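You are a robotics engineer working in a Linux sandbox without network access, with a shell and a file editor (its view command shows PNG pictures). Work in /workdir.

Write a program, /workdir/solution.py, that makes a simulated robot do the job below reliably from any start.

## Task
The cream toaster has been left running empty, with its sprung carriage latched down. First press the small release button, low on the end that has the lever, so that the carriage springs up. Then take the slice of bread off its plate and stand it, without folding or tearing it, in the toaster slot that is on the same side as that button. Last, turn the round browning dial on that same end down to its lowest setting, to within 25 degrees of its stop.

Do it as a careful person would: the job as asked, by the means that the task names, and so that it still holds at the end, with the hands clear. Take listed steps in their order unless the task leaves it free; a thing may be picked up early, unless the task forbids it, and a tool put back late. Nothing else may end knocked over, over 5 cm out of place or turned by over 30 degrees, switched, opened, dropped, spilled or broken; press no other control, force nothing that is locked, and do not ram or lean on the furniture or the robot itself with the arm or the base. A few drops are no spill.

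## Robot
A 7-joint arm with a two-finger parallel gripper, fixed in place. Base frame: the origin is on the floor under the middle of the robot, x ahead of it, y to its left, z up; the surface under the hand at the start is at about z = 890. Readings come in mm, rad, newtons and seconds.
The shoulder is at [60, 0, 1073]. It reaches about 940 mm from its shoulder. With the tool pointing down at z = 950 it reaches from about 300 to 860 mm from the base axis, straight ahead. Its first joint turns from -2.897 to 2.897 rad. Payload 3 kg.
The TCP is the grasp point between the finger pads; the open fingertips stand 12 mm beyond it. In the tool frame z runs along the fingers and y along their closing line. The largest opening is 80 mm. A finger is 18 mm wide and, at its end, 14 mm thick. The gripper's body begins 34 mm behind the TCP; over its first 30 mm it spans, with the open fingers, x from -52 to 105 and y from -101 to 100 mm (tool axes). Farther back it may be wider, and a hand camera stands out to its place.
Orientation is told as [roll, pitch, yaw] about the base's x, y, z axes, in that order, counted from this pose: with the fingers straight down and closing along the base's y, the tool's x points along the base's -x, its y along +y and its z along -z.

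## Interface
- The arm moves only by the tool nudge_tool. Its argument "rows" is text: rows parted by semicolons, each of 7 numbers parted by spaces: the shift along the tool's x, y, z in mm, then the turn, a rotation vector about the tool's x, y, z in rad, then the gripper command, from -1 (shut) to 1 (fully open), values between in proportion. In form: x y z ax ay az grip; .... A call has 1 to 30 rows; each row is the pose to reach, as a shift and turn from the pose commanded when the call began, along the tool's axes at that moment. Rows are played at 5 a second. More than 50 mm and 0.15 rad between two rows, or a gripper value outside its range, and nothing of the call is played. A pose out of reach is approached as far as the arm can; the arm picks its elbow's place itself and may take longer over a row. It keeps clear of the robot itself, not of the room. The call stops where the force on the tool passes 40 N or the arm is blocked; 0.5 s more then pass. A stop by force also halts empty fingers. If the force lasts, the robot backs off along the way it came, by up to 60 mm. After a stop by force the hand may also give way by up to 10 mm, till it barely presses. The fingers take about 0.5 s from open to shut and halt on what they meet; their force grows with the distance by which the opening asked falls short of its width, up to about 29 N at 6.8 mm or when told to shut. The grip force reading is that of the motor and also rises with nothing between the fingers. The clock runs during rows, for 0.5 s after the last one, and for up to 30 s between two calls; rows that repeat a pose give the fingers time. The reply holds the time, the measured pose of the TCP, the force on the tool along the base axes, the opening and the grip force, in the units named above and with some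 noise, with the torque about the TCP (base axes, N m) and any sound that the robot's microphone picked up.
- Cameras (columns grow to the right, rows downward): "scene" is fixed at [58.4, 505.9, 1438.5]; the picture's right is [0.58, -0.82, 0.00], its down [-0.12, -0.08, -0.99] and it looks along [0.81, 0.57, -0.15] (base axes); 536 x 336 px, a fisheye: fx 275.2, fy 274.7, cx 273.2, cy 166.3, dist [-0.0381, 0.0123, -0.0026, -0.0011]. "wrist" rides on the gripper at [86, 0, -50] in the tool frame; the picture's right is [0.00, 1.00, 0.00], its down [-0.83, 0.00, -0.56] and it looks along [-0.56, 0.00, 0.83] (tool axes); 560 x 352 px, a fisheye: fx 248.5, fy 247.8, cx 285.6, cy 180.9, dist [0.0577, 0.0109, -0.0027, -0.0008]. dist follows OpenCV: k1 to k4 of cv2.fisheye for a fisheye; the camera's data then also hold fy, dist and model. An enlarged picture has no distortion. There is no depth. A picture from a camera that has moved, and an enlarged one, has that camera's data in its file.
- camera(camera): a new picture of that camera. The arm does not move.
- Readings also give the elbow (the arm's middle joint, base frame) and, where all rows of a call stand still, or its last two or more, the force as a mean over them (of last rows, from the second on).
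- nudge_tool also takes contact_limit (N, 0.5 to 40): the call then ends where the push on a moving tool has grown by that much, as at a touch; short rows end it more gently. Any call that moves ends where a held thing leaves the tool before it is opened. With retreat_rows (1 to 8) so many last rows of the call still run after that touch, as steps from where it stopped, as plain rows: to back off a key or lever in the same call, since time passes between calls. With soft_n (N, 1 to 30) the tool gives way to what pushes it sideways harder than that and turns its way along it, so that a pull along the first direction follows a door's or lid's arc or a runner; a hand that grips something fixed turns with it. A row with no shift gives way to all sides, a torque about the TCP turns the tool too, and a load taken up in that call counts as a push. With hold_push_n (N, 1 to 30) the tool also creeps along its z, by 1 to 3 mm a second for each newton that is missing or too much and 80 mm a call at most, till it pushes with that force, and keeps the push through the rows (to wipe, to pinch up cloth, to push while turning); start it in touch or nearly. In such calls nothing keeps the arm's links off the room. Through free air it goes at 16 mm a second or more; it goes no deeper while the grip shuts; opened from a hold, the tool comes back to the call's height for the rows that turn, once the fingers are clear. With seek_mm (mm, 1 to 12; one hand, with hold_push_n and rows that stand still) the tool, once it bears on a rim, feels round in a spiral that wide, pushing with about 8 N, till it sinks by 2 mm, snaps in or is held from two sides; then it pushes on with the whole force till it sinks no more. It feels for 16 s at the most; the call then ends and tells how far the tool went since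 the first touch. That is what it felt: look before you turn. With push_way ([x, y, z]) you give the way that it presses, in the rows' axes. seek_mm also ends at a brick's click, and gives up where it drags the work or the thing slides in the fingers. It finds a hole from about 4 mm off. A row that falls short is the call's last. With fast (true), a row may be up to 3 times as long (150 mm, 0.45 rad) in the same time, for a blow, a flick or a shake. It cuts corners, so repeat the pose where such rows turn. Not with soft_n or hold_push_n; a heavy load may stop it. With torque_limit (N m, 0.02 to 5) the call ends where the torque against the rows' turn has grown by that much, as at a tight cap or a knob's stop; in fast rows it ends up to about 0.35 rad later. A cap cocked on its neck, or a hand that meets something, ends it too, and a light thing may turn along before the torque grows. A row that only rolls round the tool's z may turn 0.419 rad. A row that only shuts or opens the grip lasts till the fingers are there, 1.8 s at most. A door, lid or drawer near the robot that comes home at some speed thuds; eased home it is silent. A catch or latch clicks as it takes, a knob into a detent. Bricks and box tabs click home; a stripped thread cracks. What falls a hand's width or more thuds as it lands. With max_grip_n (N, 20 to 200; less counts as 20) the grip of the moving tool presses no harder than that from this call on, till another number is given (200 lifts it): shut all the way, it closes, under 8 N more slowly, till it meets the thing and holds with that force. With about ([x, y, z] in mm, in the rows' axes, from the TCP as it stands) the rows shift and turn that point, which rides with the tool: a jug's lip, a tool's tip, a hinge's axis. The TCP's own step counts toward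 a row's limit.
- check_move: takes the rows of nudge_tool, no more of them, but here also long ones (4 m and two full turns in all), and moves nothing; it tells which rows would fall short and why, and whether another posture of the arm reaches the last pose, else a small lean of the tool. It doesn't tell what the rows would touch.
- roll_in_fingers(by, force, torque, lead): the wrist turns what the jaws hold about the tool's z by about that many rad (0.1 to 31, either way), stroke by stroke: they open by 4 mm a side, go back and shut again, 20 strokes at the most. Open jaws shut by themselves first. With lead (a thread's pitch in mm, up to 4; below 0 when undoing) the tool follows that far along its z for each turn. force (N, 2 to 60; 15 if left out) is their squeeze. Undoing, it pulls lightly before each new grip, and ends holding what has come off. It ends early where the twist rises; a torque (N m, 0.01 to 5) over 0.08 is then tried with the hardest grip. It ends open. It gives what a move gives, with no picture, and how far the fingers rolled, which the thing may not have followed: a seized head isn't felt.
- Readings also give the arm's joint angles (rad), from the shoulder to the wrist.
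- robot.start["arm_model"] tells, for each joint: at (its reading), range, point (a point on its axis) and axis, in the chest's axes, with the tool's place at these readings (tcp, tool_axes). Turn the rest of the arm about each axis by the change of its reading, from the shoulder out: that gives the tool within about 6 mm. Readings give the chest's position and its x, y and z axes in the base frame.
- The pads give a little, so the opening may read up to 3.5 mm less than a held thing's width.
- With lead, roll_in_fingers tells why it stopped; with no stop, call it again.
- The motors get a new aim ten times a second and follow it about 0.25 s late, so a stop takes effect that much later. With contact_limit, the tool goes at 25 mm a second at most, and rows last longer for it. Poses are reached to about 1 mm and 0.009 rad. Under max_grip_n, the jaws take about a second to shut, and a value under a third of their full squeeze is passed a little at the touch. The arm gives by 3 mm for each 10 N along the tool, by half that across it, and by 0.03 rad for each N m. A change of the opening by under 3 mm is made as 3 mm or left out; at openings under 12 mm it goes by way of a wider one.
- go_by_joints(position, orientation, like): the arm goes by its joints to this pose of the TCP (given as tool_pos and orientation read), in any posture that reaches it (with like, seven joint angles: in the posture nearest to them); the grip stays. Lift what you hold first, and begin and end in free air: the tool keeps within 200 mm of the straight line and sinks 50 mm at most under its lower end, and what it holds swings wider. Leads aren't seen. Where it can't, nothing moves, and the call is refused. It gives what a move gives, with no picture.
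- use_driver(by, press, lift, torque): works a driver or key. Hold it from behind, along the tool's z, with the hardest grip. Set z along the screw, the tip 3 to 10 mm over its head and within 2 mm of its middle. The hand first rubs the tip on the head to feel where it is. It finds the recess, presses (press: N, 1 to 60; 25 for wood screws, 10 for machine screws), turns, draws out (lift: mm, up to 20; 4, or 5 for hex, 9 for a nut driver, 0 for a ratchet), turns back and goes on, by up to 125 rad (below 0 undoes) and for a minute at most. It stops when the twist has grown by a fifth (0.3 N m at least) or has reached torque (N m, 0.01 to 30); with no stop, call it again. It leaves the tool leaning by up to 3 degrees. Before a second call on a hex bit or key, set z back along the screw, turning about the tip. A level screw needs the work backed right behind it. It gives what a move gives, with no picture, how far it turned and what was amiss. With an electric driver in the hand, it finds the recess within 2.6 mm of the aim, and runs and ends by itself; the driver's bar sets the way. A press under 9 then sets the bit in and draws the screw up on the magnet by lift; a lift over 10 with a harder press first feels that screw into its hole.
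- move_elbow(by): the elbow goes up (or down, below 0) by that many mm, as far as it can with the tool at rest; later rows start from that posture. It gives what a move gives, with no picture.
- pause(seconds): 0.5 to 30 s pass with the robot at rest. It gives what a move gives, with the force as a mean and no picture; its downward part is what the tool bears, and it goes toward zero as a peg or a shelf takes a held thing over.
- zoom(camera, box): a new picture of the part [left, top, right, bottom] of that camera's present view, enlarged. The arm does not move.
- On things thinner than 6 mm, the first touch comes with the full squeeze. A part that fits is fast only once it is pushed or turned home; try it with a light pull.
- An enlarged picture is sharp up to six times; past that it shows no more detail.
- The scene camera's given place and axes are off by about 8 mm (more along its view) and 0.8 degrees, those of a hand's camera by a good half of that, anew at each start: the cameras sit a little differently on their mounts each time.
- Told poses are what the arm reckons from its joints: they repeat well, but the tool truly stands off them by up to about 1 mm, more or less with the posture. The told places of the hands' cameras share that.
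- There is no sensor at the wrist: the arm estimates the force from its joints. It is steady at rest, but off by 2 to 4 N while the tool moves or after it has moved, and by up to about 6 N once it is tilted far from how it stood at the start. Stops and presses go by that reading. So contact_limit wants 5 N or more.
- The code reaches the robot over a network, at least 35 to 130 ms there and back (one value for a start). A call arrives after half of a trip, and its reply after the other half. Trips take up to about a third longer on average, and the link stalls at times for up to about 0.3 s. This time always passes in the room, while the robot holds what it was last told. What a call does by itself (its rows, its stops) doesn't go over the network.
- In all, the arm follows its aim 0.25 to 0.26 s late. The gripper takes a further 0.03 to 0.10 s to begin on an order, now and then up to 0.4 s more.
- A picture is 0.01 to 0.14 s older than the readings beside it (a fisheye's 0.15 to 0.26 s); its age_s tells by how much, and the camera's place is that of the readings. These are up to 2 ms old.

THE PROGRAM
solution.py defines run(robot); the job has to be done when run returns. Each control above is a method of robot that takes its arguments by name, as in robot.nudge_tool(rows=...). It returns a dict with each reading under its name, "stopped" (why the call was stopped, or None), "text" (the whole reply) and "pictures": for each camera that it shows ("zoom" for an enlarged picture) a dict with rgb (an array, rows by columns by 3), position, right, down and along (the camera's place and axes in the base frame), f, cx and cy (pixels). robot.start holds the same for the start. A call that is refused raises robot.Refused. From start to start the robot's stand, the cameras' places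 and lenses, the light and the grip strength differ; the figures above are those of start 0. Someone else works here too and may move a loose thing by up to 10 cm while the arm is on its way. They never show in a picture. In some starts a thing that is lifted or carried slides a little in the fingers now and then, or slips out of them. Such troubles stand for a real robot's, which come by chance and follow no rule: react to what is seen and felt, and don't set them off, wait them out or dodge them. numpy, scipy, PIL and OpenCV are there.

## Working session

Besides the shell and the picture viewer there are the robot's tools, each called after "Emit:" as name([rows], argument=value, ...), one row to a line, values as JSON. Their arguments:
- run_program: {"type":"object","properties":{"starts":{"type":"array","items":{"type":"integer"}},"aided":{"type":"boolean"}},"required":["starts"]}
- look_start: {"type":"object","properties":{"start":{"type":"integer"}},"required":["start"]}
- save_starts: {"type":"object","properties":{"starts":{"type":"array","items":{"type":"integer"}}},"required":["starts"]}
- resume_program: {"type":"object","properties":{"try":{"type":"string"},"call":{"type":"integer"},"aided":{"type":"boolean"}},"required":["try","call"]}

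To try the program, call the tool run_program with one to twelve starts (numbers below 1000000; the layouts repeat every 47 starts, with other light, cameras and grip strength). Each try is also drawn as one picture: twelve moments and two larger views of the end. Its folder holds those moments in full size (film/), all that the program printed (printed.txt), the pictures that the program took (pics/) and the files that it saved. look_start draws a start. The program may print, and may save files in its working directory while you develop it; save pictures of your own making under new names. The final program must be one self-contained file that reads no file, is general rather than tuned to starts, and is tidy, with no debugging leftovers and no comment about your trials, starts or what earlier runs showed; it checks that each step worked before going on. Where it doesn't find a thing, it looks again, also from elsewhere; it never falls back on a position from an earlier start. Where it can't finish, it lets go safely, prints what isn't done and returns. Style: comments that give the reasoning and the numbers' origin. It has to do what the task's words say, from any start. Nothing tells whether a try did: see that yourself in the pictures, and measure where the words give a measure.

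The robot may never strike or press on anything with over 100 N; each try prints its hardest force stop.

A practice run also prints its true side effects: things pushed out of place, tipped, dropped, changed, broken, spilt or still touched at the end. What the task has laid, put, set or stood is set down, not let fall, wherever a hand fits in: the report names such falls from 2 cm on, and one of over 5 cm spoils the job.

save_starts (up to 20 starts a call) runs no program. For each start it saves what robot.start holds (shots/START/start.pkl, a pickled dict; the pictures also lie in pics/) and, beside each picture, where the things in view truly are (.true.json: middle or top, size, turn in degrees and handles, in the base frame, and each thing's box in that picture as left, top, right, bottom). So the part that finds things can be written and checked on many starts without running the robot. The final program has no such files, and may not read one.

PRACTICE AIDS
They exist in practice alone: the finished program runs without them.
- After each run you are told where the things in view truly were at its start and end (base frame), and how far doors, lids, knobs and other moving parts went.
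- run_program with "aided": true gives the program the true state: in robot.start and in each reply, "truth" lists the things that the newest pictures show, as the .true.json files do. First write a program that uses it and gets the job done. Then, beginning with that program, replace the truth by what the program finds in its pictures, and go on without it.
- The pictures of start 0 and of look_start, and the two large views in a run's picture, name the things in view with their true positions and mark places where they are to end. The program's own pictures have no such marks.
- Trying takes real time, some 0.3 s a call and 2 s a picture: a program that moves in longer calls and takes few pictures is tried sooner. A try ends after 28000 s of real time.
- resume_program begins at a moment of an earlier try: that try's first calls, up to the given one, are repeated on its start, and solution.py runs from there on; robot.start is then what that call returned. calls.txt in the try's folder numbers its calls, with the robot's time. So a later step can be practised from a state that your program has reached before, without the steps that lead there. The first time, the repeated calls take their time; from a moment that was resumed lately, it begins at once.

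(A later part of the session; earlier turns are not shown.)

Emit:
run_program(starts=[26,27,28,29,30,31,32,33,34,36,37,38])

```text
start 26: the program ran to its end; ended at 160 s after 117 calls; force stops 0; side effects: none; picture: runs/037_start26/film.png
truly, at the start (base frame, mm): toaster cancel button middle [378.0, 492.0, 928.0], slid to -0.0 (shut 0.0, open 2.0); slice of bread middle [509.0, 169.0, 903.0]; toaster browning dial middle [418.0, 447.0, 928.0], turned to 100.0 degrees (shut 0.0, open 250.0); toaster lever middle [474.0, 545.0, 941.0], slid to 75.2 (shut 0.0, open 76.0); toaster middle [496.0, 567.0, 985.0], turned -45.0 degrees; dish paste tub middle [99.0, 594.0, 908.0], turned -45.0 degrees; kettle switch middle [326.0, 711.0, 928.0], turned to 0.0 degrees (shut 0.0, open 14.0); side plate middle [509.0, 170.0, 900.0], turned -45.0 degrees; kettle lid middle [358.0, 817.0, 1105.0], turned to -0.0 degrees (shut 0.0, open 82.0); kettle middle [377.0, 797.0, 1004.0], turned -45.0 degrees
truly, at the end (base frame, mm): toaster cancel button middle [380.0, 491.0, 928.0], slid to -0.0 (shut 0.0, open 2.0); slice of bread middle [459.0, 575.0, 1059.0]; toaster browning dial middle [420.0, 446.0, 928.0], turned to 0.0 degrees (shut 0.0, open 250.0); toaster lever middle [475.0, 545.0, 1016.0], slid to -0.0 (shut 0.0, open 76.0); toaster middle [497.0, 567.0, 985.0], turned -45.0 degrees; side plate middle [509.0, 170.0, 900.0], turned -45.0 degrees; dish paste tub middle [99.0, 594.0, 908.0], turned -45.0 degrees; kettle switch middle [326.0, 711.0, 928.0], turned to 0.0 degrees (shut 0.0, open 14.0); lid middle [757.0, 445.0, 1100.0], turned -45.0 degrees; sandwich pack cover middle [722.0, 277.0, 939.0], turned -51.0 degrees
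truly, parts that move: toaster cancel button slides from 0 (shut) to 2 (open) mm: -0 at the start, -0 to 1 on the way, -0 at the end; toaster browning dial turns from 0 (shut) to 250 (open) degrees: 100 at the start, -0 to 100 on the way, 0 at the end; toaster lever slides from 0 (shut) to 76 (open) mm: 75.2 at the start, -0 to 75.4 on the way, -0 at the end; kettle switch turns from 0 (shut) to 14 (open) degrees: 0 at the start, 0 to 0 on the way, 0 at the end; kettle lid turns from 0 (shut) to 82 (open) degrees: -0 at the start, -0 to -0 on the way, -0 at the end; top drawer slides from 0 (shut) to 380 (open) mm: 0 at the start, 0 to 0 on the way, 0 at the end; worktop light switch turns from -9 (shut) to 9 (open) degrees: 9 at the start, 9 to 9 on the way, 9 at the end; hood light switch turns from -9 (shut) to 9 (open) degrees: 9 at the start, 9 to 9 on the way, 9 at the end

start 27: the program ran to its end; ended at 161 s after 117 calls; force stops 0; side effects: none; picture: runs/037_start27/film.png
truly, at the start (base frame, mm): slice of bread middle [509.0, 240.0, 903.0]; toaster browning dial middle [418.0, 517.0, 928.0], turned to 100.0 degrees (shut 0.0, open 250.0); dish paste tub middle [99.0, 665.0, 908.0], turned -45.0 degrees; kettle switch middle [326.0, 782.0, 928.0], turned to 0.0 degrees (shut 0.0, open 14.0)
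truly, at the end (base frame, mm): toaster cancel button middle [378.0, 562.0, 928.0], slid to -0.0 (shut 0.0, open 2.0); slice of bread middle [457.0, 647.0, 1060.0]; toaster browning dial middle [418.0, 517.0, 928.0], turned to 0.0 degrees (shut 0.0, open 250.0); toaster lever middle [474.0, 616.0, 1016.0], slid to -0.0 (shut 0.0, open 76.0); toaster middle [496.0, 638.0, 985.0], turned -45.0 degrees; side plate middle [509.0, 241.0, 900.0], turned -45.0 degrees; dish paste tub middle [99.0, 665.0, 908.0], turned -45.0 degrees; lid middle [756.0, 516.0, 1100.0], turned -45.0 degrees; kettle switch middle [326.0, 782.0, 928.0], turned to 0.0 degrees (shut 0.0, open 14.0)
truly, parts that move: toaster browning dial turns from 0 (shut) to 250 (open) degrees: 100 at the start, -0 to 100 on the way, 0 at the end; kettle switch turns from 0 (shut) to 14 (open) degrees: 0 at the start, 0 to 0 on the way, 0 at the end; toaster lever slides from 0 (shut) to 76 (open) mm: 75.2 at the start, -0 to 75.4 on the way, -0 at the end; kettle lid turns from 0 (shut) to 82 (open) degrees: -0 at the start, -0 to -0 on the way, -0 at the end; toaster cancel button slides from 0 (shut) to 2 (open) mm: -0 at the start, -0 to 0.4 on the way, -0 at the end; top drawer slides from 0 (shut) to 380 (open) mm: 0 at the start, 0 to 0 on the way, 0 at the end; worktop light switch turns from -9 (shut) to 9 (open) degrees: 9 at the start, 9 to 9 on the way, 9 at the end; spray bottle trigger turns from 0 (shut) to 20 (open) degrees: -0 at the start, -0 to -0 on the way, -0 at the end

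start 28: the program ran to its end; ended at 160 s after 114 calls; force stops 0; side effects: none; picture: runs/037_start28/film.png
truly, at the start (base frame, mm): toaster cancel button middle [308.0, 562.0, 928.0], slid to -0.0 (shut 0.0, open 2.0); slice of bread middle [438.0, 240.0, 903.0]; toaster browning dial middle [348.0, 517.0, 928.0], turned to 100.0 degrees (shut 0.0, open 250.0); toaster lever middle [404.0, 616.0, 941.0], slid to 75.2 (shut 0.0, open 76.0); toaster middle [426.0, 638.0, 985.0], turned -45.0 degrees; side plate middle [438.0, 240.0, 900.0], turned -45.0 degrees
truly, at the end (base frame, mm): toaster cancel button middle [308.0, 562.0, 928.0], slid to -0.0 (shut 0.0, open 2.0); slice of bread middle [386.0, 647.0, 1060.0]; toaster browning dial middle [348.0, 517.0, 928.0], turned to 0.0 degrees (shut 0.0, open 250.0); toaster lever middle [404.0, 616.0, 1016.0], slid to -0.0 (shut 0.0, open 76.0); toaster middle [426.0, 638.0, 985.0], turned -45.0 degrees; side plate middle [438.0, 240.0, 900.0], turned -45.0 degrees; dish paste tub middle [28.0, 665.0, 908.0], turned -45.0 degrees; kettle switch middle [255.0, 782.0, 928.0], turned to 0.0 degrees (shut 0.0, open 14.0); lid middle [686.0, 516.0, 1100.0], turned -45.0 degrees
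truly, parts that move: toaster cancel button slides from 0 (shut) to 2 (open) mm: -0 at the start, -0 to 1.1 on the way, -0 at the end; toaster browning dial turns from 0 (shut) to 250 (open) degrees: 100 at the start, -0 to 100 on the way, 0 at the end; toaster lever slides from 0 (shut) to 76 (open) mm: 75.2 at the start, -0 to 75.4 on the way, -0 at the end; kettle lid turns from 0 (shut) to 82 (open) degrees: -0 at the start, -0 to -0 on the way, -0 at the end; kettle switch turns from 0 (shut) to 14 (open) degrees: 0 at the start, 0 to 0 on the way, 0 at the end; top drawer slides from 0 (shut) to 380 (open) mm: 0 at the start, 0 to 0 on the way, 0 at the end; worktop light switch turns from -9 (shut) to 9 (open) degrees: 9 at the start, 9 to 9 on the way, 9 at the end; spray bottle trigger turns from 0 (shut) to 20 (open) degrees: -0 at the start, -0 to -0 on the way, -0 at the end

start 29: the program ran to its end; ended at 163 s after 116 calls; force stops 1, the hardest at 40 N; side effects: none; picture: runs/037_start29/film.png
truly, at the start (base frame, mm): toaster cancel button middle [343.0, 527.0, 928.0], slid to -0.0 (shut 0.0, open 2.0); slice of bread middle [473.0, 204.0, 903.0]; toaster browning dial middle [383.0, 482.0, 928.0], turned to 100.0 degrees (shut 0.0, open 250.0); toaster lever middle [439.0, 581.0, 941.0], slid to 75.2 (shut 0.0, open 76.0); toaster middle [461.0, 602.0, 985.0], turned -45.0 degrees; dish paste tub middle [64.0, 629.0, 908.0], turned -45.0 degrees; kettle switch middle [291.0, 747.0, 928.0], turned to 0.0 degrees (shut 0.0, open 14.0); kettle lid middle [322.0, 852.0, 1105.0], turned to -0.0 degrees (shut 0.0, open 82.0)
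truly, at the end (base frame, mm): toaster cancel button middle [343.0, 526.0, 928.0], slid to -0.0 (shut 0.0, open 2.0); slice of bread middle [431.0, 605.0, 1059.0]; left toaster slot top [441.0, 622.0, 1010.0], turned 45.0 degrees; toaster browning dial middle [383.0, 482.0, 928.0], turned to 0.3 degrees (shut 0.0, open 250.0); toaster lever middle [439.0, 580.0, 1016.0], slid to -0.0 (shut 0.0, open 76.0); toaster middle [461.0, 602.0, 985.0], turned -45.0 degrees; side plate middle [474.0, 205.0, 900.0], turned -45.0 degrees; dish paste tub middle [64.0, 629.0, 908.0], turned -45.0 degrees; kettle switch middle [291.0, 747.0, 928.0], turned to 0.0 degrees (shut 0.0, open 14.0); lid middle [721.0, 481.0, 1100.0], turned -45.0 degrees
truly, parts that move: toaster cancel button slides from 0 (shut) to 2 (open) mm: -0 at the start, -0 to 0.6 on the way, -0 at the end; toaster browning dial turns from 0 (shut) to 250 (open) degrees: 100 at the start, 0.3 to 100 on the way, 0.3 at the end; toaster lever slides from 0 (shut) to 76 (open) mm: 75.2 at the start, -0 to 75.4 on the way, -0 at the end; kettle switch turns from 0 (shut) to 14 (open) degrees: 0 at the start, 0 to 0 on the way, 0 at the end; kettle lid turns from 0 (shut) to 82 (open) degrees: -0 at the start, -0 to -0 on the way, -0 at the end; top drawer slides from 0 (shut) to 380 (open) mm: 0 at the start, 0 to 0 on the way, 0 at the end; spray bottle trigger turns from 0 (shut) to 20 (open) degrees: -0 at the start, -0 to -0 on the way, -0 at the end; hood light switch turns from -9 (shut) to 9 (open) degrees: 9 at the start, 9 to 9 on the way, 9 at the end

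start 30: the program ran to its end; ended at 156 s after 115 calls; force stops 0; side effects: none; picture: runs/037_start30/film.png
truly, at the start (base frame, mm): toaster cancel button middle [343.0, 598.0, 928.0], slid to -0.0 (shut 0.0, open 2.0); slice of bread middle [473.0, 275.0, 903.0]; toaster browning dial middle [383.0, 553.0, 928.0], turned to 100.0 degrees (shut 0.0, open 250.0); side plate middle [474.0, 276.0, 900.0], turned -45.0 degrees; toaster lever middle [439.0, 651.0, 941.0], slid to 75.2 (shut 0.0, open 76.0); toaster middle [461.0, 673.0, 985.0], turned -45.0 degrees
truly, at the end (base frame, mm): toaster cancel button middle [342.0, 599.0, 928.0], slid to -0.0 (shut 0.0, open 2.0); slice of bread middle [422.0, 684.0, 1060.0]; left toaster slot top [441.0, 694.0, 1010.0], turned 45.0 degrees; toaster browning dial middle [382.0, 554.0, 928.0], turned to 0.5 degrees (shut 0.0, open 250.0); toaster lever middle [439.0, 652.0, 1016.0], slid to -0.0 (shut 0.0, open 76.0); toaster middle [461.0, 674.0, 985.0], turned -45.0 degrees; side plate middle [474.0, 276.0, 900.0], turned -45.0 degrees; dish paste tub middle [64.0, 700.0, 908.0], turned -45.0 degrees; kettle switch middle [291.0, 817.0, 928.0], turned to 0.0 degrees (shut 0.0, open 14.0); lid middle [721.0, 552.0, 1100.0], turned -45.0 degrees
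truly, parts that move: toaster cancel button slides from 0 (shut) to 2 (open) mm: -0 at the start, -0 to 0.8 on the way, -0 at the end; toaster browning dial turns from 0 (shut) to 250 (open) degrees: 100 at the start, 0.5 to 100 on the way, 0.5 at the end; toaster lever slides from 0 (shut) to 76 (open) mm: 75.2 at the start, -0 to 75.4 on the way, -0 at the end; kettle switch turns from 0 (shut) to 14 (open) degrees: 0 at the start, 0 to 0 on the way, 0 at the end; kettle lid turns from 0 (shut) to 82 (open) degrees: -0 at the start, -0 to -0 on the way, -0 at the end; top drawer slides from 0 (shut) to 380 (open) mm: 0 at the start, 0 to 0 on the way, 0 at the end; worktop light switch turns from -9 (shut) to 9 (open) degrees: 9 at the start, 9 to 9 on the way, 9 at the end; spray bottle trigger turns from 0 (shut) to 20 (open) degrees: -0 at the start, -0 to -0 on the way, -0 at the end

start 31: the program ran to its end; ended at 170 s after 119 calls; force stops 0; side effects: none; picture: runs/037_start31/film.png
truly, at the start (base frame, mm): toaster cancel button middle [272.0, 527.0, 928.0], slid to -0.0 (shut 0.0, open 2.0); slice of bread middle [403.0, 204.0, 903.0]; left toaster slot top [371.0, 622.0, 935.0], turned 45.0 degrees; toaster browning dial middle [312.0, 482.0, 928.0], turned to 100.0 degrees (shut 0.0, open 250.0); side plate middle [403.0, 205.0, 900.0], turned -45.0 degrees; lid middle [651.0, 481.0, 1100.0], turned -45.0 degrees; sandwich pack cover middle [616.0, 312.0, 939.0], turned -51.0 degrees; toaster middle [390.0, 602.0, 985.0], turned -45.0 degrees; toaster lever middle [368.0, 581.0, 941.0], slid to 75.2 (shut 0.0, open 76.0); ham sandwich middle [618.0, 315.0, 916.0]
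truly, at the end (base frame, mm): toaster cancel button middle [273.0, 527.0, 928.0], slid to -0.0 (shut 0.0, open 2.0); slice of bread middle [352.0, 611.0, 1059.0]; toaster browning dial middle [313.0, 482.0, 928.0], turned to 0.3 degrees (shut 0.0, open 250.0); toaster lever middle [369.0, 580.0, 1016.0], slid to -0.0 (shut 0.0, open 76.0); toaster middle [390.0, 602.0, 985.0], turned -45.0 degrees; side plate middle [403.0, 205.0, 900.0], turned -45.0 degrees; dish paste tub middle [-7.0, 629.0, 908.0], turned -45.0 degrees; kettle switch middle [220.0, 747.0, 928.0], turned to 0.0 degrees (shut 0.0, open 14.0); lid middle [651.0, 481.0, 1100.0], turned -45.0 degrees
truly, parts that move: toaster cancel button slides from 0 (shut) to 2 (open) mm: -0 at the start, -0 to 2 on the way, -0 at the end; toaster browning dial turns from 0 (shut) to 250 (open) degrees: 100 at the start, 0.3 to 100 on the way, 0.3 at the end; toaster lever slides from 0 (shut) to 76 (open) mm: 75.2 at the start, -0 to 75.4 on the way, -0 at the end; kettle lid turns from 0 (shut) to 82 (open) degrees: -0 at the start, -0 to -0 on the way, -0 at the end; kettle switch turns from 0 (shut) to 14 (open) degrees: 0 at the start, 0 to 0 on the way, 0 at the end; top drawer slides from 0 (shut) to 380 (open) mm: 0 at the start, 0 to 0 on the way, 0 at the end; worktop light switch turns from -9 (shut) to 9 (open) degrees: 9 at the start, 9 to 9 on the way, 9 at the end; spray bottle trigger turns from 0 (shut) to 20 (open) degrees: -0 at the start, -0 to -0 on the way, -0 at the end

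start 32: the program ran to its end; ended at 159 s after 115 calls; force stops 0; side effects: none; picture: runs/037_start32/film.png
truly, at the start (base frame, mm): toaster cancel button middle [378.0, 492.0, 928.0], slid to -0.0 (shut 0.0, open 2.0); slice of bread middle [509.0, 169.0, 903.0]; left toaster slot top [477.0, 587.0, 935.0], turned 45.0 degrees; toaster browning dial middle [418.0, 447.0, 928.0], turned to 100.0 degrees (shut 0.0, open 250.0); side plate middle [509.0, 170.0, 900.0], turned -45.0 degrees; toaster lever middle [474.0, 545.0, 941.0], slid to 75.2 (shut 0.0, open 76.0)
truly, at the end (base frame, mm): toaster cancel button middle [378.0, 492.0, 928.0], slid to -0.0 (shut 0.0, open 2.0); slice of bread middle [467.0, 567.0, 1060.0]; left toaster slot top [477.0, 587.0, 1010.0], turned 45.0 degrees; toaster browning dial middle [418.0, 447.0, 928.0], turned to 0.3 degrees (shut 0.0, open 250.0); toaster lever middle [474.0, 545.0, 1016.0], slid to -0.0 (shut 0.0, open 76.0); toaster middle [496.0, 567.0, 985.0], turned -45.0 degrees; side plate middle [509.0, 170.0, 900.0], turned -45.0 degrees; dish paste tub middle [99.0, 594.0, 908.0], turned -45.0 degrees; kettle switch middle [326.0, 711.0, 928.0], turned to 0.0 degrees (shut 0.0, open 14.0); lid middle [757.0, 445.0, 1100.0], turned -45.0 degrees
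truly, parts that move: toaster cancel button slides from 0 (shut) to 2 (open) mm: -0 at the start, -0 to 1.1 on the way, -0 at the end; toaster browning dial turns from 0 (shut) to 250 (open) degrees: 100 at the start, 0.3 to 100.1 on the way, 0.3 at the end; toaster lever slides from 0 (shut) to 76 (open) mm: 75.2 at the start, -0 to 75.4 on the way, -0 at the end; kettle lid turns from 0 (shut) to 82 (open) degrees: -0 at the start, -0 to -0 on the way, -0 at the end; kettle switch turns from 0 (shut) to 14 (open) degrees: 0 at the start, 0 to 0 on the way, 0 at the end; top drawer slides from 0 (shut) to 380 (open) mm: 0 at the start, 0 to 0 on the way, 0 at the end; worktop light switch turns from -9 (shut) to 9 (open) degrees: 9 at the start, 9 to 9 on the way, 9 at the end; spray bottle trigger turns from 0 (shut) to 20 (open) degrees: -0 at the start, -0 to -0 on the way, -0 at the end

start 33: the program ran to its end; ended at 157 s after 116 calls; force stops 0; side effects: none; picture: runs/037_start33/film.png
truly, at the start (base frame, mm): slice of bread middle [509.0, 240.0, 903.0]; toaster browning dial middle [418.0, 517.0, 928.0], turned to 100.0 degrees (shut 0.0, open 250.0); toaster middle [496.0, 638.0, 985.0], turned -45.0 degrees; toaster lever middle [474.0, 616.0, 941.0], slid to 75.2 (shut 0.0, open 76.0); dish paste tub middle [99.0, 665.0, 908.0], turned -45.0 degrees
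truly, at the end (base frame, mm): toaster cancel button middle [379.0, 562.0, 928.0], slid to -0.0 (shut 0.0, open 2.0); slice of bread middle [456.0, 646.0, 1060.0]; toaster browning dial middle [419.0, 517.0, 928.0], turned to 0.0 degrees (shut 0.0, open 250.0); toaster lever middle [474.0, 616.0, 1016.0], slid to -0.0 (shut 0.0, open 76.0); toaster middle [496.0, 638.0, 985.0], turned -45.0 degrees; side plate middle [509.0, 241.0, 900.0], turned -45.0 degrees; dish paste tub middle [99.0, 665.0, 908.0], turned -45.0 degrees; kettle switch middle [326.0, 782.0, 928.0], turned to 0.0 degrees (shut 0.0, open 14.0); lid middle [756.0, 516.0, 1100.0], turned -45.0 degrees
truly, parts that move: toaster browning dial turns from 0 (shut) to 250 (open) degrees: 100 at the start, -0 to 100 on the way, 0 at the end; toaster lever slides from 0 (shut) to 76 (open) mm: 75.2 at the start, -0 to 75.4 on the way, -0 at the end; kettle lid turns from 0 (shut) to 82 (open) degrees: -0 at the start, -0 to -0 on the way, -0 at the end; toaster cancel button slides from 0 (shut) to 2 (open) mm: -0 at the start, -0 to 0.5 on the way, -0 at the end; kettle switch turns from 0 (shut) to 14 (open) degrees: 0 at the start, 0 to 0 on the way, 0 at the end; top drawer slides from 0 (shut) to 380 (open) mm: 0 at the start, 0 to 0 on the way, 0 at the end; worktop light switch turns from -9 (shut) to 9 (open) degrees: 9 at the start, 9 to 9 on the way, 9 at the end; spray bottle trigger turns from 0 (shut) to 20 (open) degrees: -0 at the start, -0 to -0 on the way, -0 at the end

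start 34: the program ran to its end; ended at 155 s after 115 calls; force stops 0; side effects: none; picture: runs/037_start34/film.png
truly, at the start (base frame, mm): slice of bread middle [438.0, 240.0, 903.0]; toaster browning dial middle [348.0, 517.0, 928.0], turned to 100.0 degrees (shut 0.0, open 250.0); dish paste tub middle [28.0, 665.0, 908.0], turned -45.0 degrees
truly, at the end (base frame, mm): toaster cancel button middle [308.0, 562.0, 928.0], slid to -0.0 (shut 0.0, open 2.0); slice of bread middle [395.0, 639.0, 1059.0]; toaster browning dial middle [347.0, 517.0, 928.0], turned to 0.0 degrees (shut 0.0, open 250.0); toaster lever middle [404.0, 616.0, 1016.0], slid to -0.0 (shut 0.0, open 76.0); toaster middle [426.0, 638.0, 985.0], turned -45.0 degrees; side plate middle [438.0, 240.0, 900.0], turned -45.0 degrees; dish paste tub middle [28.0, 665.0, 908.0], turned -45.0 degrees; kettle switch middle [255.0, 782.0, 928.0], turned to 0.0 degrees (shut 0.0, open 14.0); lid middle [686.0, 516.0, 1100.0], turned -45.0 degrees
truly, parts that move: toaster browning dial turns from 0 (shut) to 250 (open) degrees: 100 at the start, 0 to 100 on the way, 0 at the end; toaster lever slides from 0 (shut) to 76 (open) mm: 75.2 at the start, -0 to 75.4 on the way, -0 at the end; kettle lid turns from 0 (shut) to 82 (open) degrees: -0 at the start, -0 to -0 on the way, -0 at the end; toaster cancel button slides from 0 (shut) to 2 (open) mm: -0 at the start, -0 to 0.8 on the way, -0 at the end; kettle switch turns from 0 (shut) to 14 (open) degrees: 0 at the start, 0 to 0 on the way, 0 at the end; top drawer slides from 0 (shut) to 380 (open) mm: 0 at the start, 0 to 0 on the way, 0 at the end; spray bottle trigger turns from 0 (shut) to 20 (open) degrees: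 -0 at the start, -0 to -0 on the way, -0 at the end; worktop light switch turns from -9 (shut) to 9 (open) degrees: 9 at the start, 9 to 9 on the way, 9 at the end

start 36: the program ran to its end; ended at 178 s after 122 calls; force stops 0; side effects: none; picture: runs/037_start36/film.png
truly, at the start (base frame, mm): toaster cancel button middle [378.0, 492.0, 928.0], slid to -0.0 (shut 0.0, open 2.0); slice of bread middle [509.0, 169.0, 903.0]; left toaster slot top [477.0, 587.0, 935.0], turned 45.0 degrees; toaster browning dial middle [418.0, 447.0, 928.0], turned to 100.0 degrees (shut 0.0, open 250.0); side plate middle [509.0, 170.0, 900.0], turned -45.0 degrees; sandwich pack cover middle [722.0, 277.0, 939.0], turned -51.0 degrees; sandwich pack cover middle [797.0, 195.0, 939.0], turned -37.0 degrees; ham sandwich middle [724.0, 280.0, 916.0]; cheese sandwich middle [799.0, 197.0, 915.0]; sandwich pack middle [725.0, 279.0, 894.0], turned -51.0 degrees
truly, at the end (base frame, mm): toaster cancel button middle [380.0, 490.0, 928.0], slid to -0.0 (shut 0.0, open 2.0); slice of bread middle [465.0, 566.0, 1060.0]; toaster browning dial middle [420.0, 445.0, 928.0], turned to 0.2 degrees (shut 0.0, open 250.0); toaster lever middle [475.0, 544.0, 1016.0], slid to -0.0 (shut 0.0, open 76.0); toaster middle [497.0, 566.0, 985.0], turned -44.0 degrees; side plate middle [509.0, 170.0, 900.0], turned -45.0 degrees; dish paste tub middle [99.0, 594.0, 908.0], turned -45.0 degrees; kettle switch middle [326.0, 711.0, 928.0], turned to 0.0 degrees (shut 0.0, open 14.0); lid middle [757.0, 445.0, 1100.0], turned -45.0 degrees
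truly, parts that move: toaster cancel button slides from 0 (shut) to 2 (open) mm: -0 at the start, -0 to 1 on the way, -0 at the end; toaster browning dial turns from 0 (shut) to 250 (open) degrees: 100 at the start, 0.2 to 100 on the way, 0.2 at the end; toaster lever slides from 0 (shut) to 76 (open) mm: 75.2 at the start, -0 to 75.2 on the way, -0 at the end; kettle lid turns from 0 (shut) to 82 (open) degrees: -0 at the start, -0 to -0 on the way, -0 at the end; kettle switch turns from 0 (shut) to 14 (open) degrees: 0 at the start, 0 to 0 on the way, 0 at the end; top drawer slides from 0 (shut) to 380 (open) mm: 0 at the start, 0 to 0 on the way, 0 at the end; worktop light switch turns from -9 (shut) to 9 (open) degrees: 9 at the start, 9 to 9 on the way, 9 at the end; spray bottle trigger turns from 0 (shut) to 20 (open) degrees: -0 at the start, -0 to -0 on the way, -0 at the end

start 37: the program ran to its end; ended at 178 s after 125 calls; force stops 0; side effects: none; picture: runs/037_start37/film.png
truly, at the start (base frame, mm): toaster cancel button middle [378.0, 562.0, 928.0], slid to -0.0 (shut 0.0, open 2.0); slice of bread middle [509.0, 240.0, 903.0]; left toaster slot top [477.0, 658.0, 935.0], turned 45.0 degrees; toaster browning dial middle [418.0, 517.0, 928.0], turned to 100.0 degrees (shut 0.0, open 250.0); side plate middle [509.0, 240.0, 900.0], turned -45.0 degrees
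truly, at the end (base frame, mm): toaster cancel button middle [378.0, 562.0, 928.0], slid to -0.0 (shut 0.0, open 2.0); slice of bread middle [456.0, 646.0, 1060.0]; left toaster slot top [477.0, 658.0, 1010.0], turned 45.0 degrees; toaster browning dial middle [418.0, 517.0, 928.0], turned to 0.6 degrees (shut 0.0, open 250.0); toaster lever middle [474.0, 616.0, 1016.0], slid to -0.0 (shut 0.0, open 76.0); toaster middle [496.0, 638.0, 985.0], turned -45.0 degrees; side plate middle [509.0, 240.0, 900.0], turned -45.0 degrees; dish paste tub middle [99.0, 665.0, 908.0], turned -45.0 degrees; kettle switch middle [326.0, 782.0, 928.0], turned to 0.0 degrees (shut 0.0, open 14.0); lid middle [757.0, 516.0, 1100.0], turned -45.0 degrees
truly, parts that move: toaster cancel button slides from 0 (shut) to 2 (open) mm: -0 at the start, -0 to 1 on the way, -0 at the end; toaster browning dial turns from 0 (shut) to 250 (open) degrees: 100 at the start, 0.6 to 100 on the way, 0.6 at the end; toaster lever slides from 0 (shut) to 76 (open) mm: 75.2 at the start, -0 to 75.4 on the way, -0 at the end; kettle lid turns from 0 (shut) to 82 (open) degrees: -0 at the start, -0 to -0 on the way, -0 at the end; kettle switch turns from 0 (shut) to 14 (open) degrees: 0 at the start, 0 to 0 on the way, 0 at the end; top drawer slides from 0 (shut) to 380 (open) mm: 0 at the start, 0 to 0 on the way, 0 at the end; worktop light switch turns from -9 (shut) to 9 (open) degrees: 9 at the start, 9 to 9 on the way, 9 at the end; spray bottle trigger turns from 0 (shut) to 20 (open) degrees: -0 at the start, -0 to -0 on the way, -0 at the end

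start 38: the program ran to its end; ended at 173 s after 123 calls; force stops 0; side effects: none; picture: runs/037_start38/film.png
truly, at the start (base frame, mm): toaster cancel button middle [308.0, 562.0, 928.0], slid to -0.0 (shut 0.0, open 2.0); slice of bread middle [438.0, 240.0, 903.0]; toaster browning dial middle [347.0, 517.0, 928.0], turned to 100.0 degrees (shut 0.0, open 250.0); side plate middle [438.0, 241.0, 900.0], turned -45.0 degrees
truly, at the end (base frame, mm): toaster cancel button middle [307.0, 563.0, 928.0], slid to -0.0 (shut 0.0, open 2.0); slice of bread middle [386.0, 647.0, 1060.0]; left toaster slot top [406.0, 658.0, 1010.0], turned 45.0 degrees; toaster browning dial middle [347.0, 518.0, 928.0], turned to 0.0 degrees (shut 0.0, open 250.0); toaster lever middle [403.0, 616.0, 1016.0], slid to -0.0 (shut 0.0, open 76.0); toaster middle [425.0, 638.0, 985.0], turned -45.0 degrees; side plate middle [438.0, 241.0, 900.0], turned -45.0 degrees; dish paste tub middle [28.0, 665.0, 908.0], turned -45.0 degrees; kettle switch middle [255.0, 782.0, 928.0], turned to 0.0 degrees (shut 0.0, open 14.0); lid middle [686.0, 516.0, 1100.0], turned -45.0 degrees
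truly, parts that move: toaster cancel button slides from 0 (shut) to 2 (open) mm: -0 at the start, -0 to 1.3 on the way, -0 at the end; toaster browning dial turns from 0 (shut) to 250 (open) degrees: 100 at the start, -0 to 100 on the way, 0 at the end; toaster lever slides from 0 (shut) to 76 (open) mm: 75.2 at the start, -0 to 75.4 on the way, -0 at the end; kettle lid turns from 0 (shut) to 82 (open) degrees: -0 at the start, -0 to -0 on the way, -0 at the end; kettle switch turns from 0 (shut) to 14 (open) degrees: 0 at the start, 0 to 0 on the way, 0 at the end; top drawer slides from 0 (shut) to 380 (open) mm: 0 at the start, 0 to 0 on the way, 0 at the end; spray bottle trigger turns from 0 (shut) to 20 (open) degrees: -0 at the start, -0 to -0 on the way, -0 at the end; hood light switch turns from -9 (shut) to 9 (open) degrees: 9 at the start, 9 to 9 on the way, 9 at the end
```

```bash
cd /workdir; ls runs/037_start29; head -c 600 runs/037_start29/calls.txt; echo; grep -n -i "stop" runs/037_start29/calls.txt | cut -c1-300 | head; wc runs/037_start29/calls.txt; cat runs/037_start29/printed.txt
```

```text
calls.txt
film
film.png
pics
printed.txt
solution.py
1 2.8 s nudge_tool
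2 3.9 s pause
3 4.0 s camera
4 11.6 s nudge_tool
5 12.7 s pause
6 12.8 s camera
7 15.3 s nudge_tool
8 16.4 s pause
9 16.6 s camera
10 21.1 s nudge_tool
11 22.2 s pause
12 22.3 s camera
13 24.6 s nudge_tool
14 25.7 s pause
15 25.8 s camera
16 27.5 s nudge_tool
17 28.7 s pause
18 28.8 s camera
19 30.4 s nudge_tool
20 31.5 s pause
21 31.6 s camera
22 33.4 s nudge_tool
23 35.0 s nudge_tool
24 36.0 s nudge_tool
25 37.2 s nudge_tool
26 38.2 s nudge_tool
27 39.2 s nudge_tool
28 40.3 s nudge_tool
29 41.5 s nudge_tool
30 42.9 s nudge_tool
31 44.0 s pause
32 44.1 s camera
33 45.9 s nu
 116  464 2289 runs/037_start29/calls.txt
```

View /workdir/runs/037_start29/film.png

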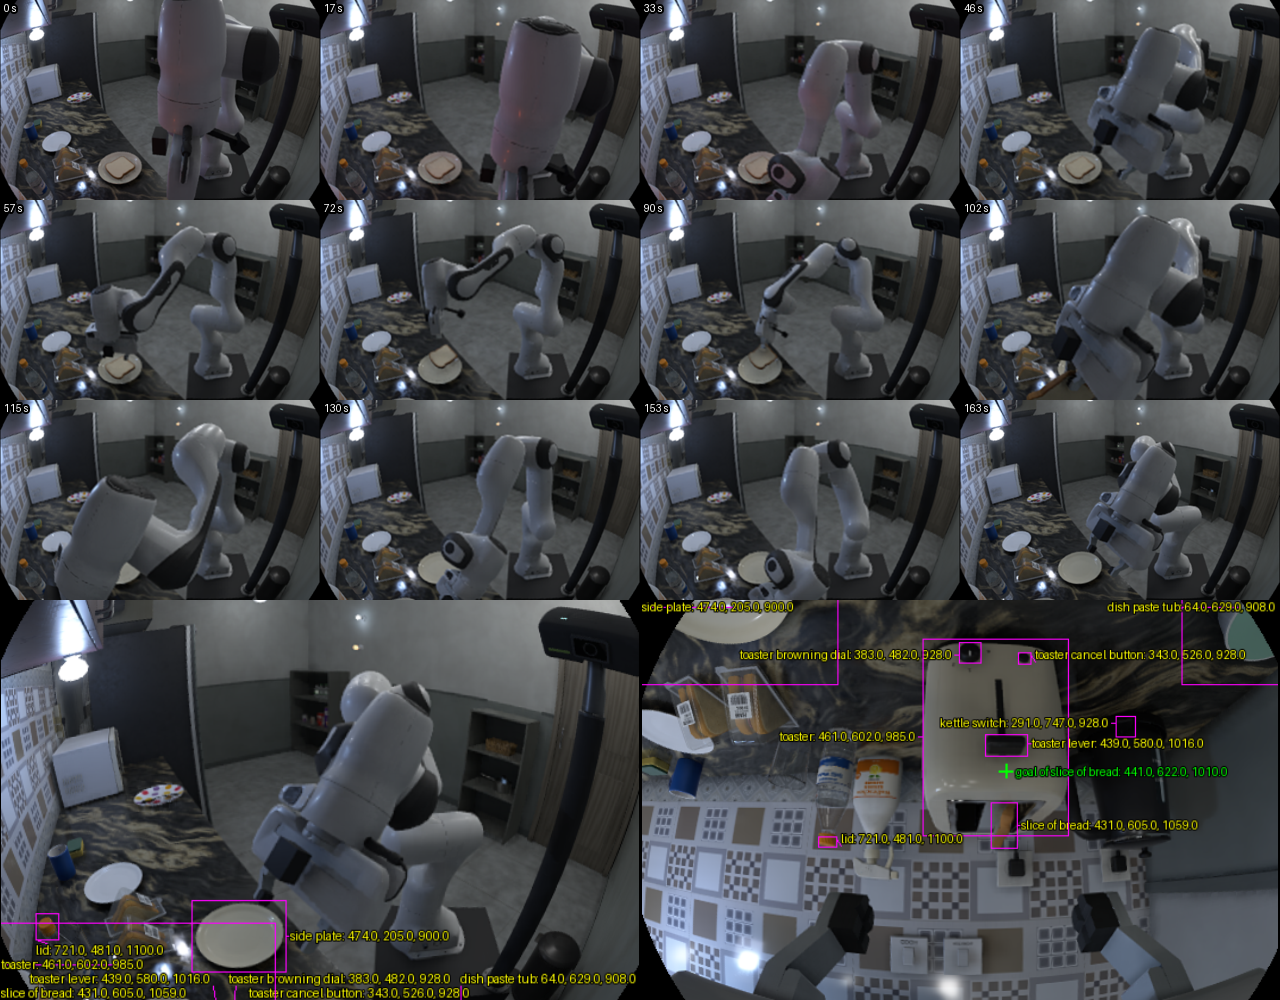

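```bash
cd /workdir; cat dev/build.sh; cat dev/hook.py 2>/dev/null | head -80; ls dev src; cat dev/sum.py; tr '\n' ';' < runs/037_start29/calls.txt | sed 's/nudge_tool/n/g; s/ s / /g'
```

```text
#!/bin/bash
cd /workdir; cat src/*.py > solution.py
[ "$1" = final ] || cat dev/hook.py >> solution.py
python -m py_compile solution.py && rm -rf __pycache__


# ---- DEV ONLY
import pickle, functools
np.set_printoptions(precision=1, suppress=True, linewidth=200)
_U=unit([1,1,0]); _V=unit([-1,1,0]); _S=dict(n=0,truth={},t=0)
def _uv(p): p=np.asarray(p,float); return np.array([p@_U,p@_V,p[2]]).round(1).tolist()
_log=open('log.txt','w')
def _p(*a): print('%.0f'%_S['t'],*a,file=_log,flush=True)
_read=Arm._read
def _r(s,rep):
    _read(s,rep); _S['t']=rep['time']
    h=[l for l in rep['text'].split('\n') if 'heard' in l]
    if h or rep['stopped']: _p('  !',h,rep['stopped'],_uv(s.tcp),'w',rep['grip_width'],'gf',rep['grip_force'])
Arm._read=_r
_look=Arm.look
def _l(s):
    v=_look(s); _S['n']+=1; n='v%02d'%_S['n']
    pickle.dump(dict(pic=v.picture,p=s.tcp,R=s.axes,w=s.reply['grip_width'],truth=dict(_S['truth']),mount=s.mount.copy()),open(n+'.pkl','wb'))
    _p(n,_uv(s.tcp),'w',s.reply['grip_width'],'gf',s.reply['grip_force'],'q',np.round(s.reply['joint angles'],1).tolist()); return v
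Arm.look=_l
_at=Arm.is_at
def _a(s,tcp,axes):
    r=_at(s,tcp,axes)
    if not r: _p('  SHORT',_uv(tcp),_uv(s.tcp),'%.2f'%Rotation.from_matrix(s.axes.T@axes).magnitude(),np.round(s.reply['joint angles'],1).tolist())
    return r
Arm.is_at=_a
def _wrap(owner,name,fmt):
    f=getattr(owner,name) if owner else globals()[name]
    def g(*a,**k):
        r=f(*a,**k); _p('   ',name if name!='__init__' else owner.__name__,fmt(r,*a)); return r
    setattr(owner,name,g) if owner else globals().__setitem__(name,g)
def _tr(n,k): t=_S['truth'].get(n); return _uv(t[k]) if t else ''
_wrap(Toaster,'__init__',lambda r,s,*a:'face %s yaw %.1f hand %d merit %.1f c %.2f %s'%(_uv(s.at(0,-30,0))[:2],s.yaw,s.hand,s.merit,s.contrast,_tr('toaster browning dial','pivot')))
_wrap(Slice,'__init__',lambda r,s,*a:'q %.2f %s yaw %.0f plate %s %s %s'%(s.quality,_uv(s.middle),s.yaw%360,None if not s.on_plate else _uv(s.plate)[:2],_tr('slice of bread','centre'),_tr('side plate','centre')))
_wrap(None,'calibrate',lambda r,v,c,m:'%s %s'%(m[:3],m[3:]*1000))
def _hs(r,v):
    t=_S['truth'].get('slice of bread')
    return '%s %s'%(r,'' if not t else [((np.array(c)-v.tcp)@v.axes).round().tolist() for c in t['corners']+[t['centre']]])
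_wrap(None,'held_slice',_hs)
_wrap(None,'slice_stands',lambda r,*a:'%s %s'%(r,_tr('slice of bread','centre')))
_wrap(Toaster,'carriage_is_up',lambda r,*a:r)
_wrap(Toaster,'dial_angle',lambda r,*a:'%s %s'%(r,_S['truth'].get('toaster browning dial',{}).get('now','')))
for _n in ('push_slice','scoop_slice','insert_slice','drag_slice','lay_back'): _wrap(Job,_n,lambda r,s,*a:'done %s %s w %s gf %s'%(r,[np.round(x,2) for x in a[1:] if x is not None],s.arm.reply['grip_width'],s.arm.reply['grip_force']))
_wrap(None,'find_front_edge',lambda r,*a:None if r is None else (_uv(r[0]),_uv(r[1]*100)))
class _Rb:
    def __init__(s,r): s._r=r
    def __getattr__(s,n): return getattr(s._r,n)
    def camera(s,**k):
        rep=s._r.camera(**k); t=rep.get('truth')
        for x in (t['things'] if isinstance(t,dict) else t or []): _S['truth'][x['name']]=x
        return rep
_run=run
def run(robot): _run(_Rb(robot))
dev:
build.sh
c1.py
e1.py
e2.py
e3.py
e4.py
e5.py
e6.py
e7.py
e8.py
ed.py
hook.py
k1.py
k2.py
kin.py
kin2.py
lib.py
margins.py
mk.sh
off.py
sheet.py
sideview.py
src_v1
stage.sh
sum.py
t1.py
t2.py
t3.py
t4.py
t5.py
t6.py
t7.py
t8.py
table.py
vs.py
xhead.py

src:
10_base.py
30_view.py
40_things.py
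50_slice.py
60_arm.py
70_job.py
import sys,glob,re
for d in sorted(glob.glob('/workdir/runs/%s*'%sys.argv[1])):
    try: L=open(d+'/log.txt').read().split('\n')
    except Exception: continue
    out=[]
    for l in L:
        l=re.sub(r'\s+',' ',l); t=l.split(' ')[0]
        if 'SHORT' in l: out.append('\n   '+l[:130]+'\n  ')
        elif ' ! ' in l and 'click' not in l and 'pop' not in l: out.append('[%s %s]'%(t,re.sub(r'; the commanded.*one|stopped in |\[\] |the held thing | the tool','',l.split('! ')[1])[:90]))
        elif 'pop' in l: out.append('pop')
        elif 'push_slice' in l: out.append('push'+re.findall(r'float64\((\d+)',l)[-1])
        elif 'scoop_slice' in l: out.append('scoop('+l.split(' w ')[1]+')')
        elif 'held_slice' in l: out.append('h'+re.search(r'held_slice (None|\[.*?\])',l).group(1).replace('[ ','['))
        elif 'slice_stands' in l: out.append('stands '+l.split()[2])
        elif 'dial_angle' in l: out.append('dial '+l.split()[2])
        elif ' Slice ' in l: m=re.search(r'q (\S+) \[(\S+), (\S+), .*yaw (\d+) plate (None)?',l); out.append('S%s(%d,%d,%s%s)'%(m[1][1:],float(m[2]),float(m[3]),m[4],' off' if m[5] else ''))
        elif ' Toaster ' in l: m=re.search(r'merit (\S+)',l); out.append('T%.0f'%float(m[1]))
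    print(d.split('/')[-1],' '.join(out))
1 2.8 n;2 3.9 pause;3 4.0 camera;4 11.6 n;5 12.7 pause;6 12.8 camera;7 15.3 n;8 16.4 pause;9 16.6 camera;10 21.1 n;11 22.2 pause;12 22.3 camera;13 24.6 n;14 25.7 pause;15 25.8 camera;16 27.5 n;17 28.7 pause;18 28.8 camera;19 30.4 n;20 31.5 pause;21 31.6 camera;22 33.4 n;23 35.0 n;24 36.0 n;25 37.2 n;26 38.2 n;27 39.2 n;28 40.3 n;29 41.5 n;30 42.9 n;31 44.0 pause;32 44.1 camera;33 45.9 n;34 47.3 n;35 48.4 pause;36 48.6 camera;37 51.3 n;38 52.4 pause;39 52.5 camera;40 55.7 n;41 56.9 pause;42 57.0 camera;43 58.3 n;44 60.4 n;45 65.2 n;46 66.0 n;47 67.2 n;48 68.4 n;49 71.7 n;50 72.9 pause;51 73.0 camera;52 74.5 n;53 76.7 n;54 77.8 pause;55 77.9 camera;56 79.2 n;57 80.8 n;58 83.5 n;59 85.6 n;60 86.9 n;61 88.1 n;62 89.6 n;63 90.9 n;64 91.9 n;65 93.3 n;66 94.9 n;67 96.2 n;68 98.4 n;69 99.5 pause;70 99.6 camera;71 101.8 n;72 103.9 n;73 105.0 pause;74 105.1 camera;75 106.4 n;76 108.2 n;77 109.3 pause;78 109.5 camera;79 111.9 n;80 113.5 n;81 115.3 n;82 116.3 n;83 119.0 n;84 120.1 pause;85 120.2 camera;86 122.7 n;87 123.8 pause;88 123.9 camera;89 125.9 n;90 127.1 pause;91 127.2 camera;92 129.0 n;93 130.1 pause;94 130.2 camera;95 131.6 n;96 133.4 n;97 134.7 n;98 137.1 n;99 138.3 n;100 140.8 n;101 142.0 n;102 144.4 n;103 145.6 n;104 148.0 n;105 149.2 n;106 151.7 n;107 152.9 n;108 154.1 n;109 155.7 n;110 156.8 pause;111 157.0 camera;112 158.6 n;113 159.7 pause;114 159.8 camera;115 161.2 n;116 162.9 n;
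```

```bash
cd /workdir; cp solution.py /tmp/clean_v2.py; dev/build.sh; tail -3 solution.py
```

```text
        return rep
_run=run
def run(robot): _run(_Rb(robot))
```

Emit:
run_program(starts=[29,36,37,38], aided=true)

```text
start 29: the program ran to its end; ended at 161 s after 114 calls; force stops 0; side effects: none; picture: runs/038_start29/film.png
truly, at the start (base frame, mm): toaster cancel button middle [343.0, 527.0, 928.0], slid to -0.0 (shut 0.0, open 2.0); slice of bread middle [473.0, 204.0, 903.0]; toaster browning dial middle [383.0, 482.0, 928.0], turned to 100.0 degrees (shut 0.0, open 250.0); toaster lever middle [439.0, 581.0, 941.0], slid to 75.2 (shut 0.0, open 76.0); toaster middle [461.0, 602.0, 985.0], turned -45.0 degrees; dish paste tub middle [64.0, 629.0, 908.0], turned -45.0 degrees; kettle switch middle [291.0, 747.0, 928.0], turned to 0.0 degrees (shut 0.0, open 14.0); kettle lid middle [322.0, 852.0, 1105.0], turned to -0.0 degrees (shut 0.0, open 82.0)
truly, at the end (base frame, mm): toaster cancel button middle [343.0, 527.0, 928.0], slid to -0.0 (shut 0.0, open 2.0); slice of bread middle [430.0, 604.0, 1059.0]; left toaster slot top [441.0, 622.0, 1010.0], turned 45.0 degrees; toaster browning dial middle [383.0, 482.0, 928.0], turned to 0.0 degrees (shut 0.0, open 250.0); toaster lever middle [439.0, 581.0, 1016.0], slid to -0.0 (shut 0.0, open 76.0); toaster middle [461.0, 603.0, 985.0], turned -45.0 degrees; side plate middle [474.0, 205.0, 900.0], turned -45.0 degrees; dish paste tub middle [64.0, 629.0, 908.0], turned -45.0 degrees; kettle switch middle [291.0, 747.0, 928.0], turned to 0.0 degrees (shut 0.0, open 14.0); lid middle [721.0, 481.0, 1100.0], turned -45.0 degrees
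truly, parts that move: toaster cancel button slides from 0 (shut) to 2 (open) mm: -0 at the start, -0 to 0.9 on the way, -0 at the end; toaster browning dial turns from 0 (shut) to 250 (open) degrees: 100 at the start, 0 to 100 on the way, 0 at the end; toaster lever slides from 0 (shut) to 76 (open) mm: 75.2 at the start, -0 to 75.4 on the way, -0 at the end; kettle switch turns from 0 (shut) to 14 (open) degrees: 0 at the start, 0 to 0 on the way, 0 at the end; kettle lid turns from 0 (shut) to 82 (open) degrees: -0 at the start, -0 to -0 on the way, -0 at the end; top drawer slides from 0 (shut) to 380 (open) mm: 0 at the start, 0 to 0 on the way, 0 at the end; spray bottle trigger turns from 0 (shut) to 20 (open) degrees: -0 at the start, -0 to -0 on the way, -0 at the end; hood light switch turns from -9 (shut) to 9 (open) degrees: 9 at the start, 9 to 9 on the way, 9 at the end

start 36: the program ran to its end; ended at 182 s after 121 calls; force stops 0; side effects: none; picture: runs/038_start36/film.png
truly, at the start (base frame, mm): toaster cancel button middle [378.0, 492.0, 928.0], slid to -0.0 (shut 0.0, open 2.0); slice of bread middle [509.0, 169.0, 903.0]; left toaster slot top [477.0, 587.0, 935.0], turned 45.0 degrees; toaster browning dial middle [418.0, 447.0, 928.0], turned to 100.0 degrees (shut 0.0, open 250.0); side plate middle [509.0, 170.0, 900.0], turned -45.0 degrees; sandwich pack cover middle [722.0, 277.0, 939.0], turned -51.0 degrees; sandwich pack cover middle [797.0, 195.0, 939.0], turned -37.0 degrees; ham sandwich middle [724.0, 280.0, 916.0]; cheese sandwich middle [799.0, 197.0, 915.0]; sandwich pack middle [725.0, 279.0, 894.0], turned -51.0 degrees
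truly, at the end (base frame, mm): toaster cancel button middle [379.0, 491.0, 928.0], slid to -0.0 (shut 0.0, open 2.0); slice of bread middle [457.0, 577.0, 1060.0]; left toaster slot top [477.0, 586.0, 1010.0], turned 45.0 degrees; toaster browning dial middle [419.0, 446.0, 928.0], turned to 0.0 degrees (shut 0.0, open 250.0); toaster lever middle [475.0, 545.0, 1016.0], slid to -0.0 (shut 0.0, open 76.0); toaster middle [496.0, 567.0, 985.0], turned -45.0 degrees; side plate middle [509.0, 170.0, 900.0], turned -45.0 degrees; dish paste tub middle [99.0, 594.0, 908.0], turned -45.0 degrees; kettle switch middle [326.0, 711.0, 928.0], turned to 0.0 degrees (shut 0.0, open 14.0); lid middle [757.0, 445.0, 1100.0], turned -45.0 degrees; sandwich pack cover middle [722.0, 277.0, 939.0], turned -51.0 degrees
truly, parts that move: toaster cancel button slides from 0 (shut) to 2 (open) mm: -0 at the start, -0 to 0.4 on the way, -0 at the end; toaster browning dial turns from 0 (shut) to 250 (open) degrees: 100 at the start, 0 to 100.2 on the way, 0 at the end; toaster lever slides from 0 (shut) to 76 (open) mm: 75.2 at the start, -0 to 75.2 on the way, -0 at the end; kettle lid turns from 0 (shut) to 82 (open) degrees: -0 at the start, -0 to -0 on the way, -0 at the end; kettle switch turns from 0 (shut) to 14 (open) degrees: 0 at the start, 0 to 0 on the way, 0 at the end; top drawer slides from 0 (shut) to 380 (open) mm: 0 at the start, 0 to 0 on the way, 0 at the end; worktop light switch turns from -9 (shut) to 9 (open) degrees: 9 at the start, 9 to 9 on the way, 9 at the end; spray bottle trigger turns from 0 (shut) to 20 (open) degrees: -0 at the start, -0 to -0 on the way, -0 at the end

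start 37: the program ran to its end; ended at 180 s after 123 calls; force stops 0; side effects: none; picture: runs/038_start37/film.png
truly, at the start (base frame, mm): toaster cancel button middle [378.0, 562.0, 928.0], slid to -0.0 (shut 0.0, open 2.0); slice of bread middle [509.0, 240.0, 903.0]; left toaster slot top [477.0, 658.0, 935.0], turned 45.0 degrees; toaster browning dial middle [418.0, 517.0, 928.0], turned to 100.0 degrees (shut 0.0, open 250.0); side plate middle [509.0, 240.0, 900.0], turned -45.0 degrees
truly, at the end (base frame, mm): toaster cancel button middle [379.0, 562.0, 928.0], slid to -0.0 (shut 0.0, open 2.0); slice of bread middle [456.0, 646.0, 1060.0]; left toaster slot top [477.0, 657.0, 1010.0], turned 45.0 degrees; toaster browning dial middle [419.0, 517.0, 928.0], turned to 0.5 degrees (shut 0.0, open 250.0); toaster lever middle [475.0, 616.0, 1016.0], slid to -0.0 (shut 0.0, open 76.0); toaster middle [497.0, 638.0, 985.0], turned -45.0 degrees; side plate middle [509.0, 240.0, 900.0], turned -45.0 degrees; dish paste tub middle [99.0, 665.0, 908.0], turned -45.0 degrees; kettle switch middle [326.0, 782.0, 928.0], turned to 0.0 degrees (shut 0.0, open 14.0); lid middle [757.0, 516.0, 1100.0], turned -45.0 degrees
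truly, parts that move: toaster cancel button slides from 0 (shut) to 2 (open) mm: -0 at the start, -0 to 1 on the way, -0 at the end; toaster browning dial turns from 0 (shut) to 250 (open) degrees: 100 at the start, 0.5 to 100.1 on the way, 0.5 at the end; toaster lever slides from 0 (shut) to 76 (open) mm: 75.2 at the start, -0 to 75.4 on the way, -0 at the end; kettle lid turns from 0 (shut) to 82 (open) degrees: -0 at the start, -0 to -0 on the way, -0 at the end; kettle switch turns from 0 (shut) to 14 (open) degrees: 0 at the start, 0 to 0 on the way, 0 at the end; top drawer slides from 0 (shut) to 380 (open) mm: 0 at the start, 0 to 0 on the way, 0 at the end; worktop light switch turns from -9 (shut) to 9 (open) degrees: 9 at the start, 9 to 9 on the way, 9 at the end; spray bottle trigger turns from 0 (shut) to 20 (open) degrees: -0 at the start, -0 to -0 on the way, -0 at the end

start 38: the program ran to its end; ended at 172 s after 122 calls; force stops 0; side effects: none; picture: runs/038_start38/film.png
truly, at the start (base frame, mm): toaster cancel button middle [308.0, 562.0, 928.0], slid to -0.0 (shut 0.0, open 2.0); slice of bread middle [438.0, 240.0, 903.0]; toaster browning dial middle [347.0, 517.0, 928.0], turned to 100.0 degrees (shut 0.0, open 250.0); side plate middle [438.0, 241.0, 900.0], turned -45.0 degrees
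truly, at the end (base frame, mm): toaster cancel button middle [307.0, 563.0, 928.0], slid to -0.0 (shut 0.0, open 2.0); slice of bread middle [386.0, 648.0, 1060.0]; left toaster slot top [406.0, 658.0, 1010.0], turned 45.0 degrees; toaster browning dial middle [347.0, 518.0, 928.0], turned to 0.0 degrees (shut 0.0, open 250.0); toaster lever middle [403.0, 616.0, 1016.0], slid to -0.0 (shut 0.0, open 76.0); toaster middle [425.0, 638.0, 985.0], turned -45.0 degrees; side plate middle [438.0, 242.0, 900.0], turned -45.0 degrees; dish paste tub middle [28.0, 665.0, 908.0], turned -45.0 degrees; kettle switch middle [255.0, 782.0, 928.0], turned to 0.0 degrees (shut 0.0, open 14.0); lid middle [686.0, 516.0, 1100.0], turned -45.0 degrees
truly, parts that move: toaster cancel button slides from 0 (shut) to 2 (open) mm: -0 at the start, -0 to 1.1 on the way, -0 at the end; toaster browning dial turns from 0 (shut) to 250 (open) degrees: 100 at the start, -0 to 100 on the way, 0 at the end; toaster lever slides from 0 (shut) to 76 (open) mm: 75.2 at the start, -0 to 75.4 on the way, -0 at the end; kettle lid turns from 0 (shut) to 82 (open) degrees: -0 at the start, -0 to -0 on the way, -0 at the end; kettle switch turns from 0 (shut) to 14 (open) degrees: 0 at the start, 0 to 0 on the way, 0 at the end; top drawer slides from 0 (shut) to 380 (open) mm: 0 at the start, 0 to 0 on the way, 0 at the end; spray bottle trigger turns from 0 (shut) to 20 (open) degrees: -0 at the start, -0 to -0 on the way, -0 at the end; hood light switch turns from -9 (shut) to 9 (open) degrees: 9 at the start, 9 to 9 on the way, 9 at the end
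```

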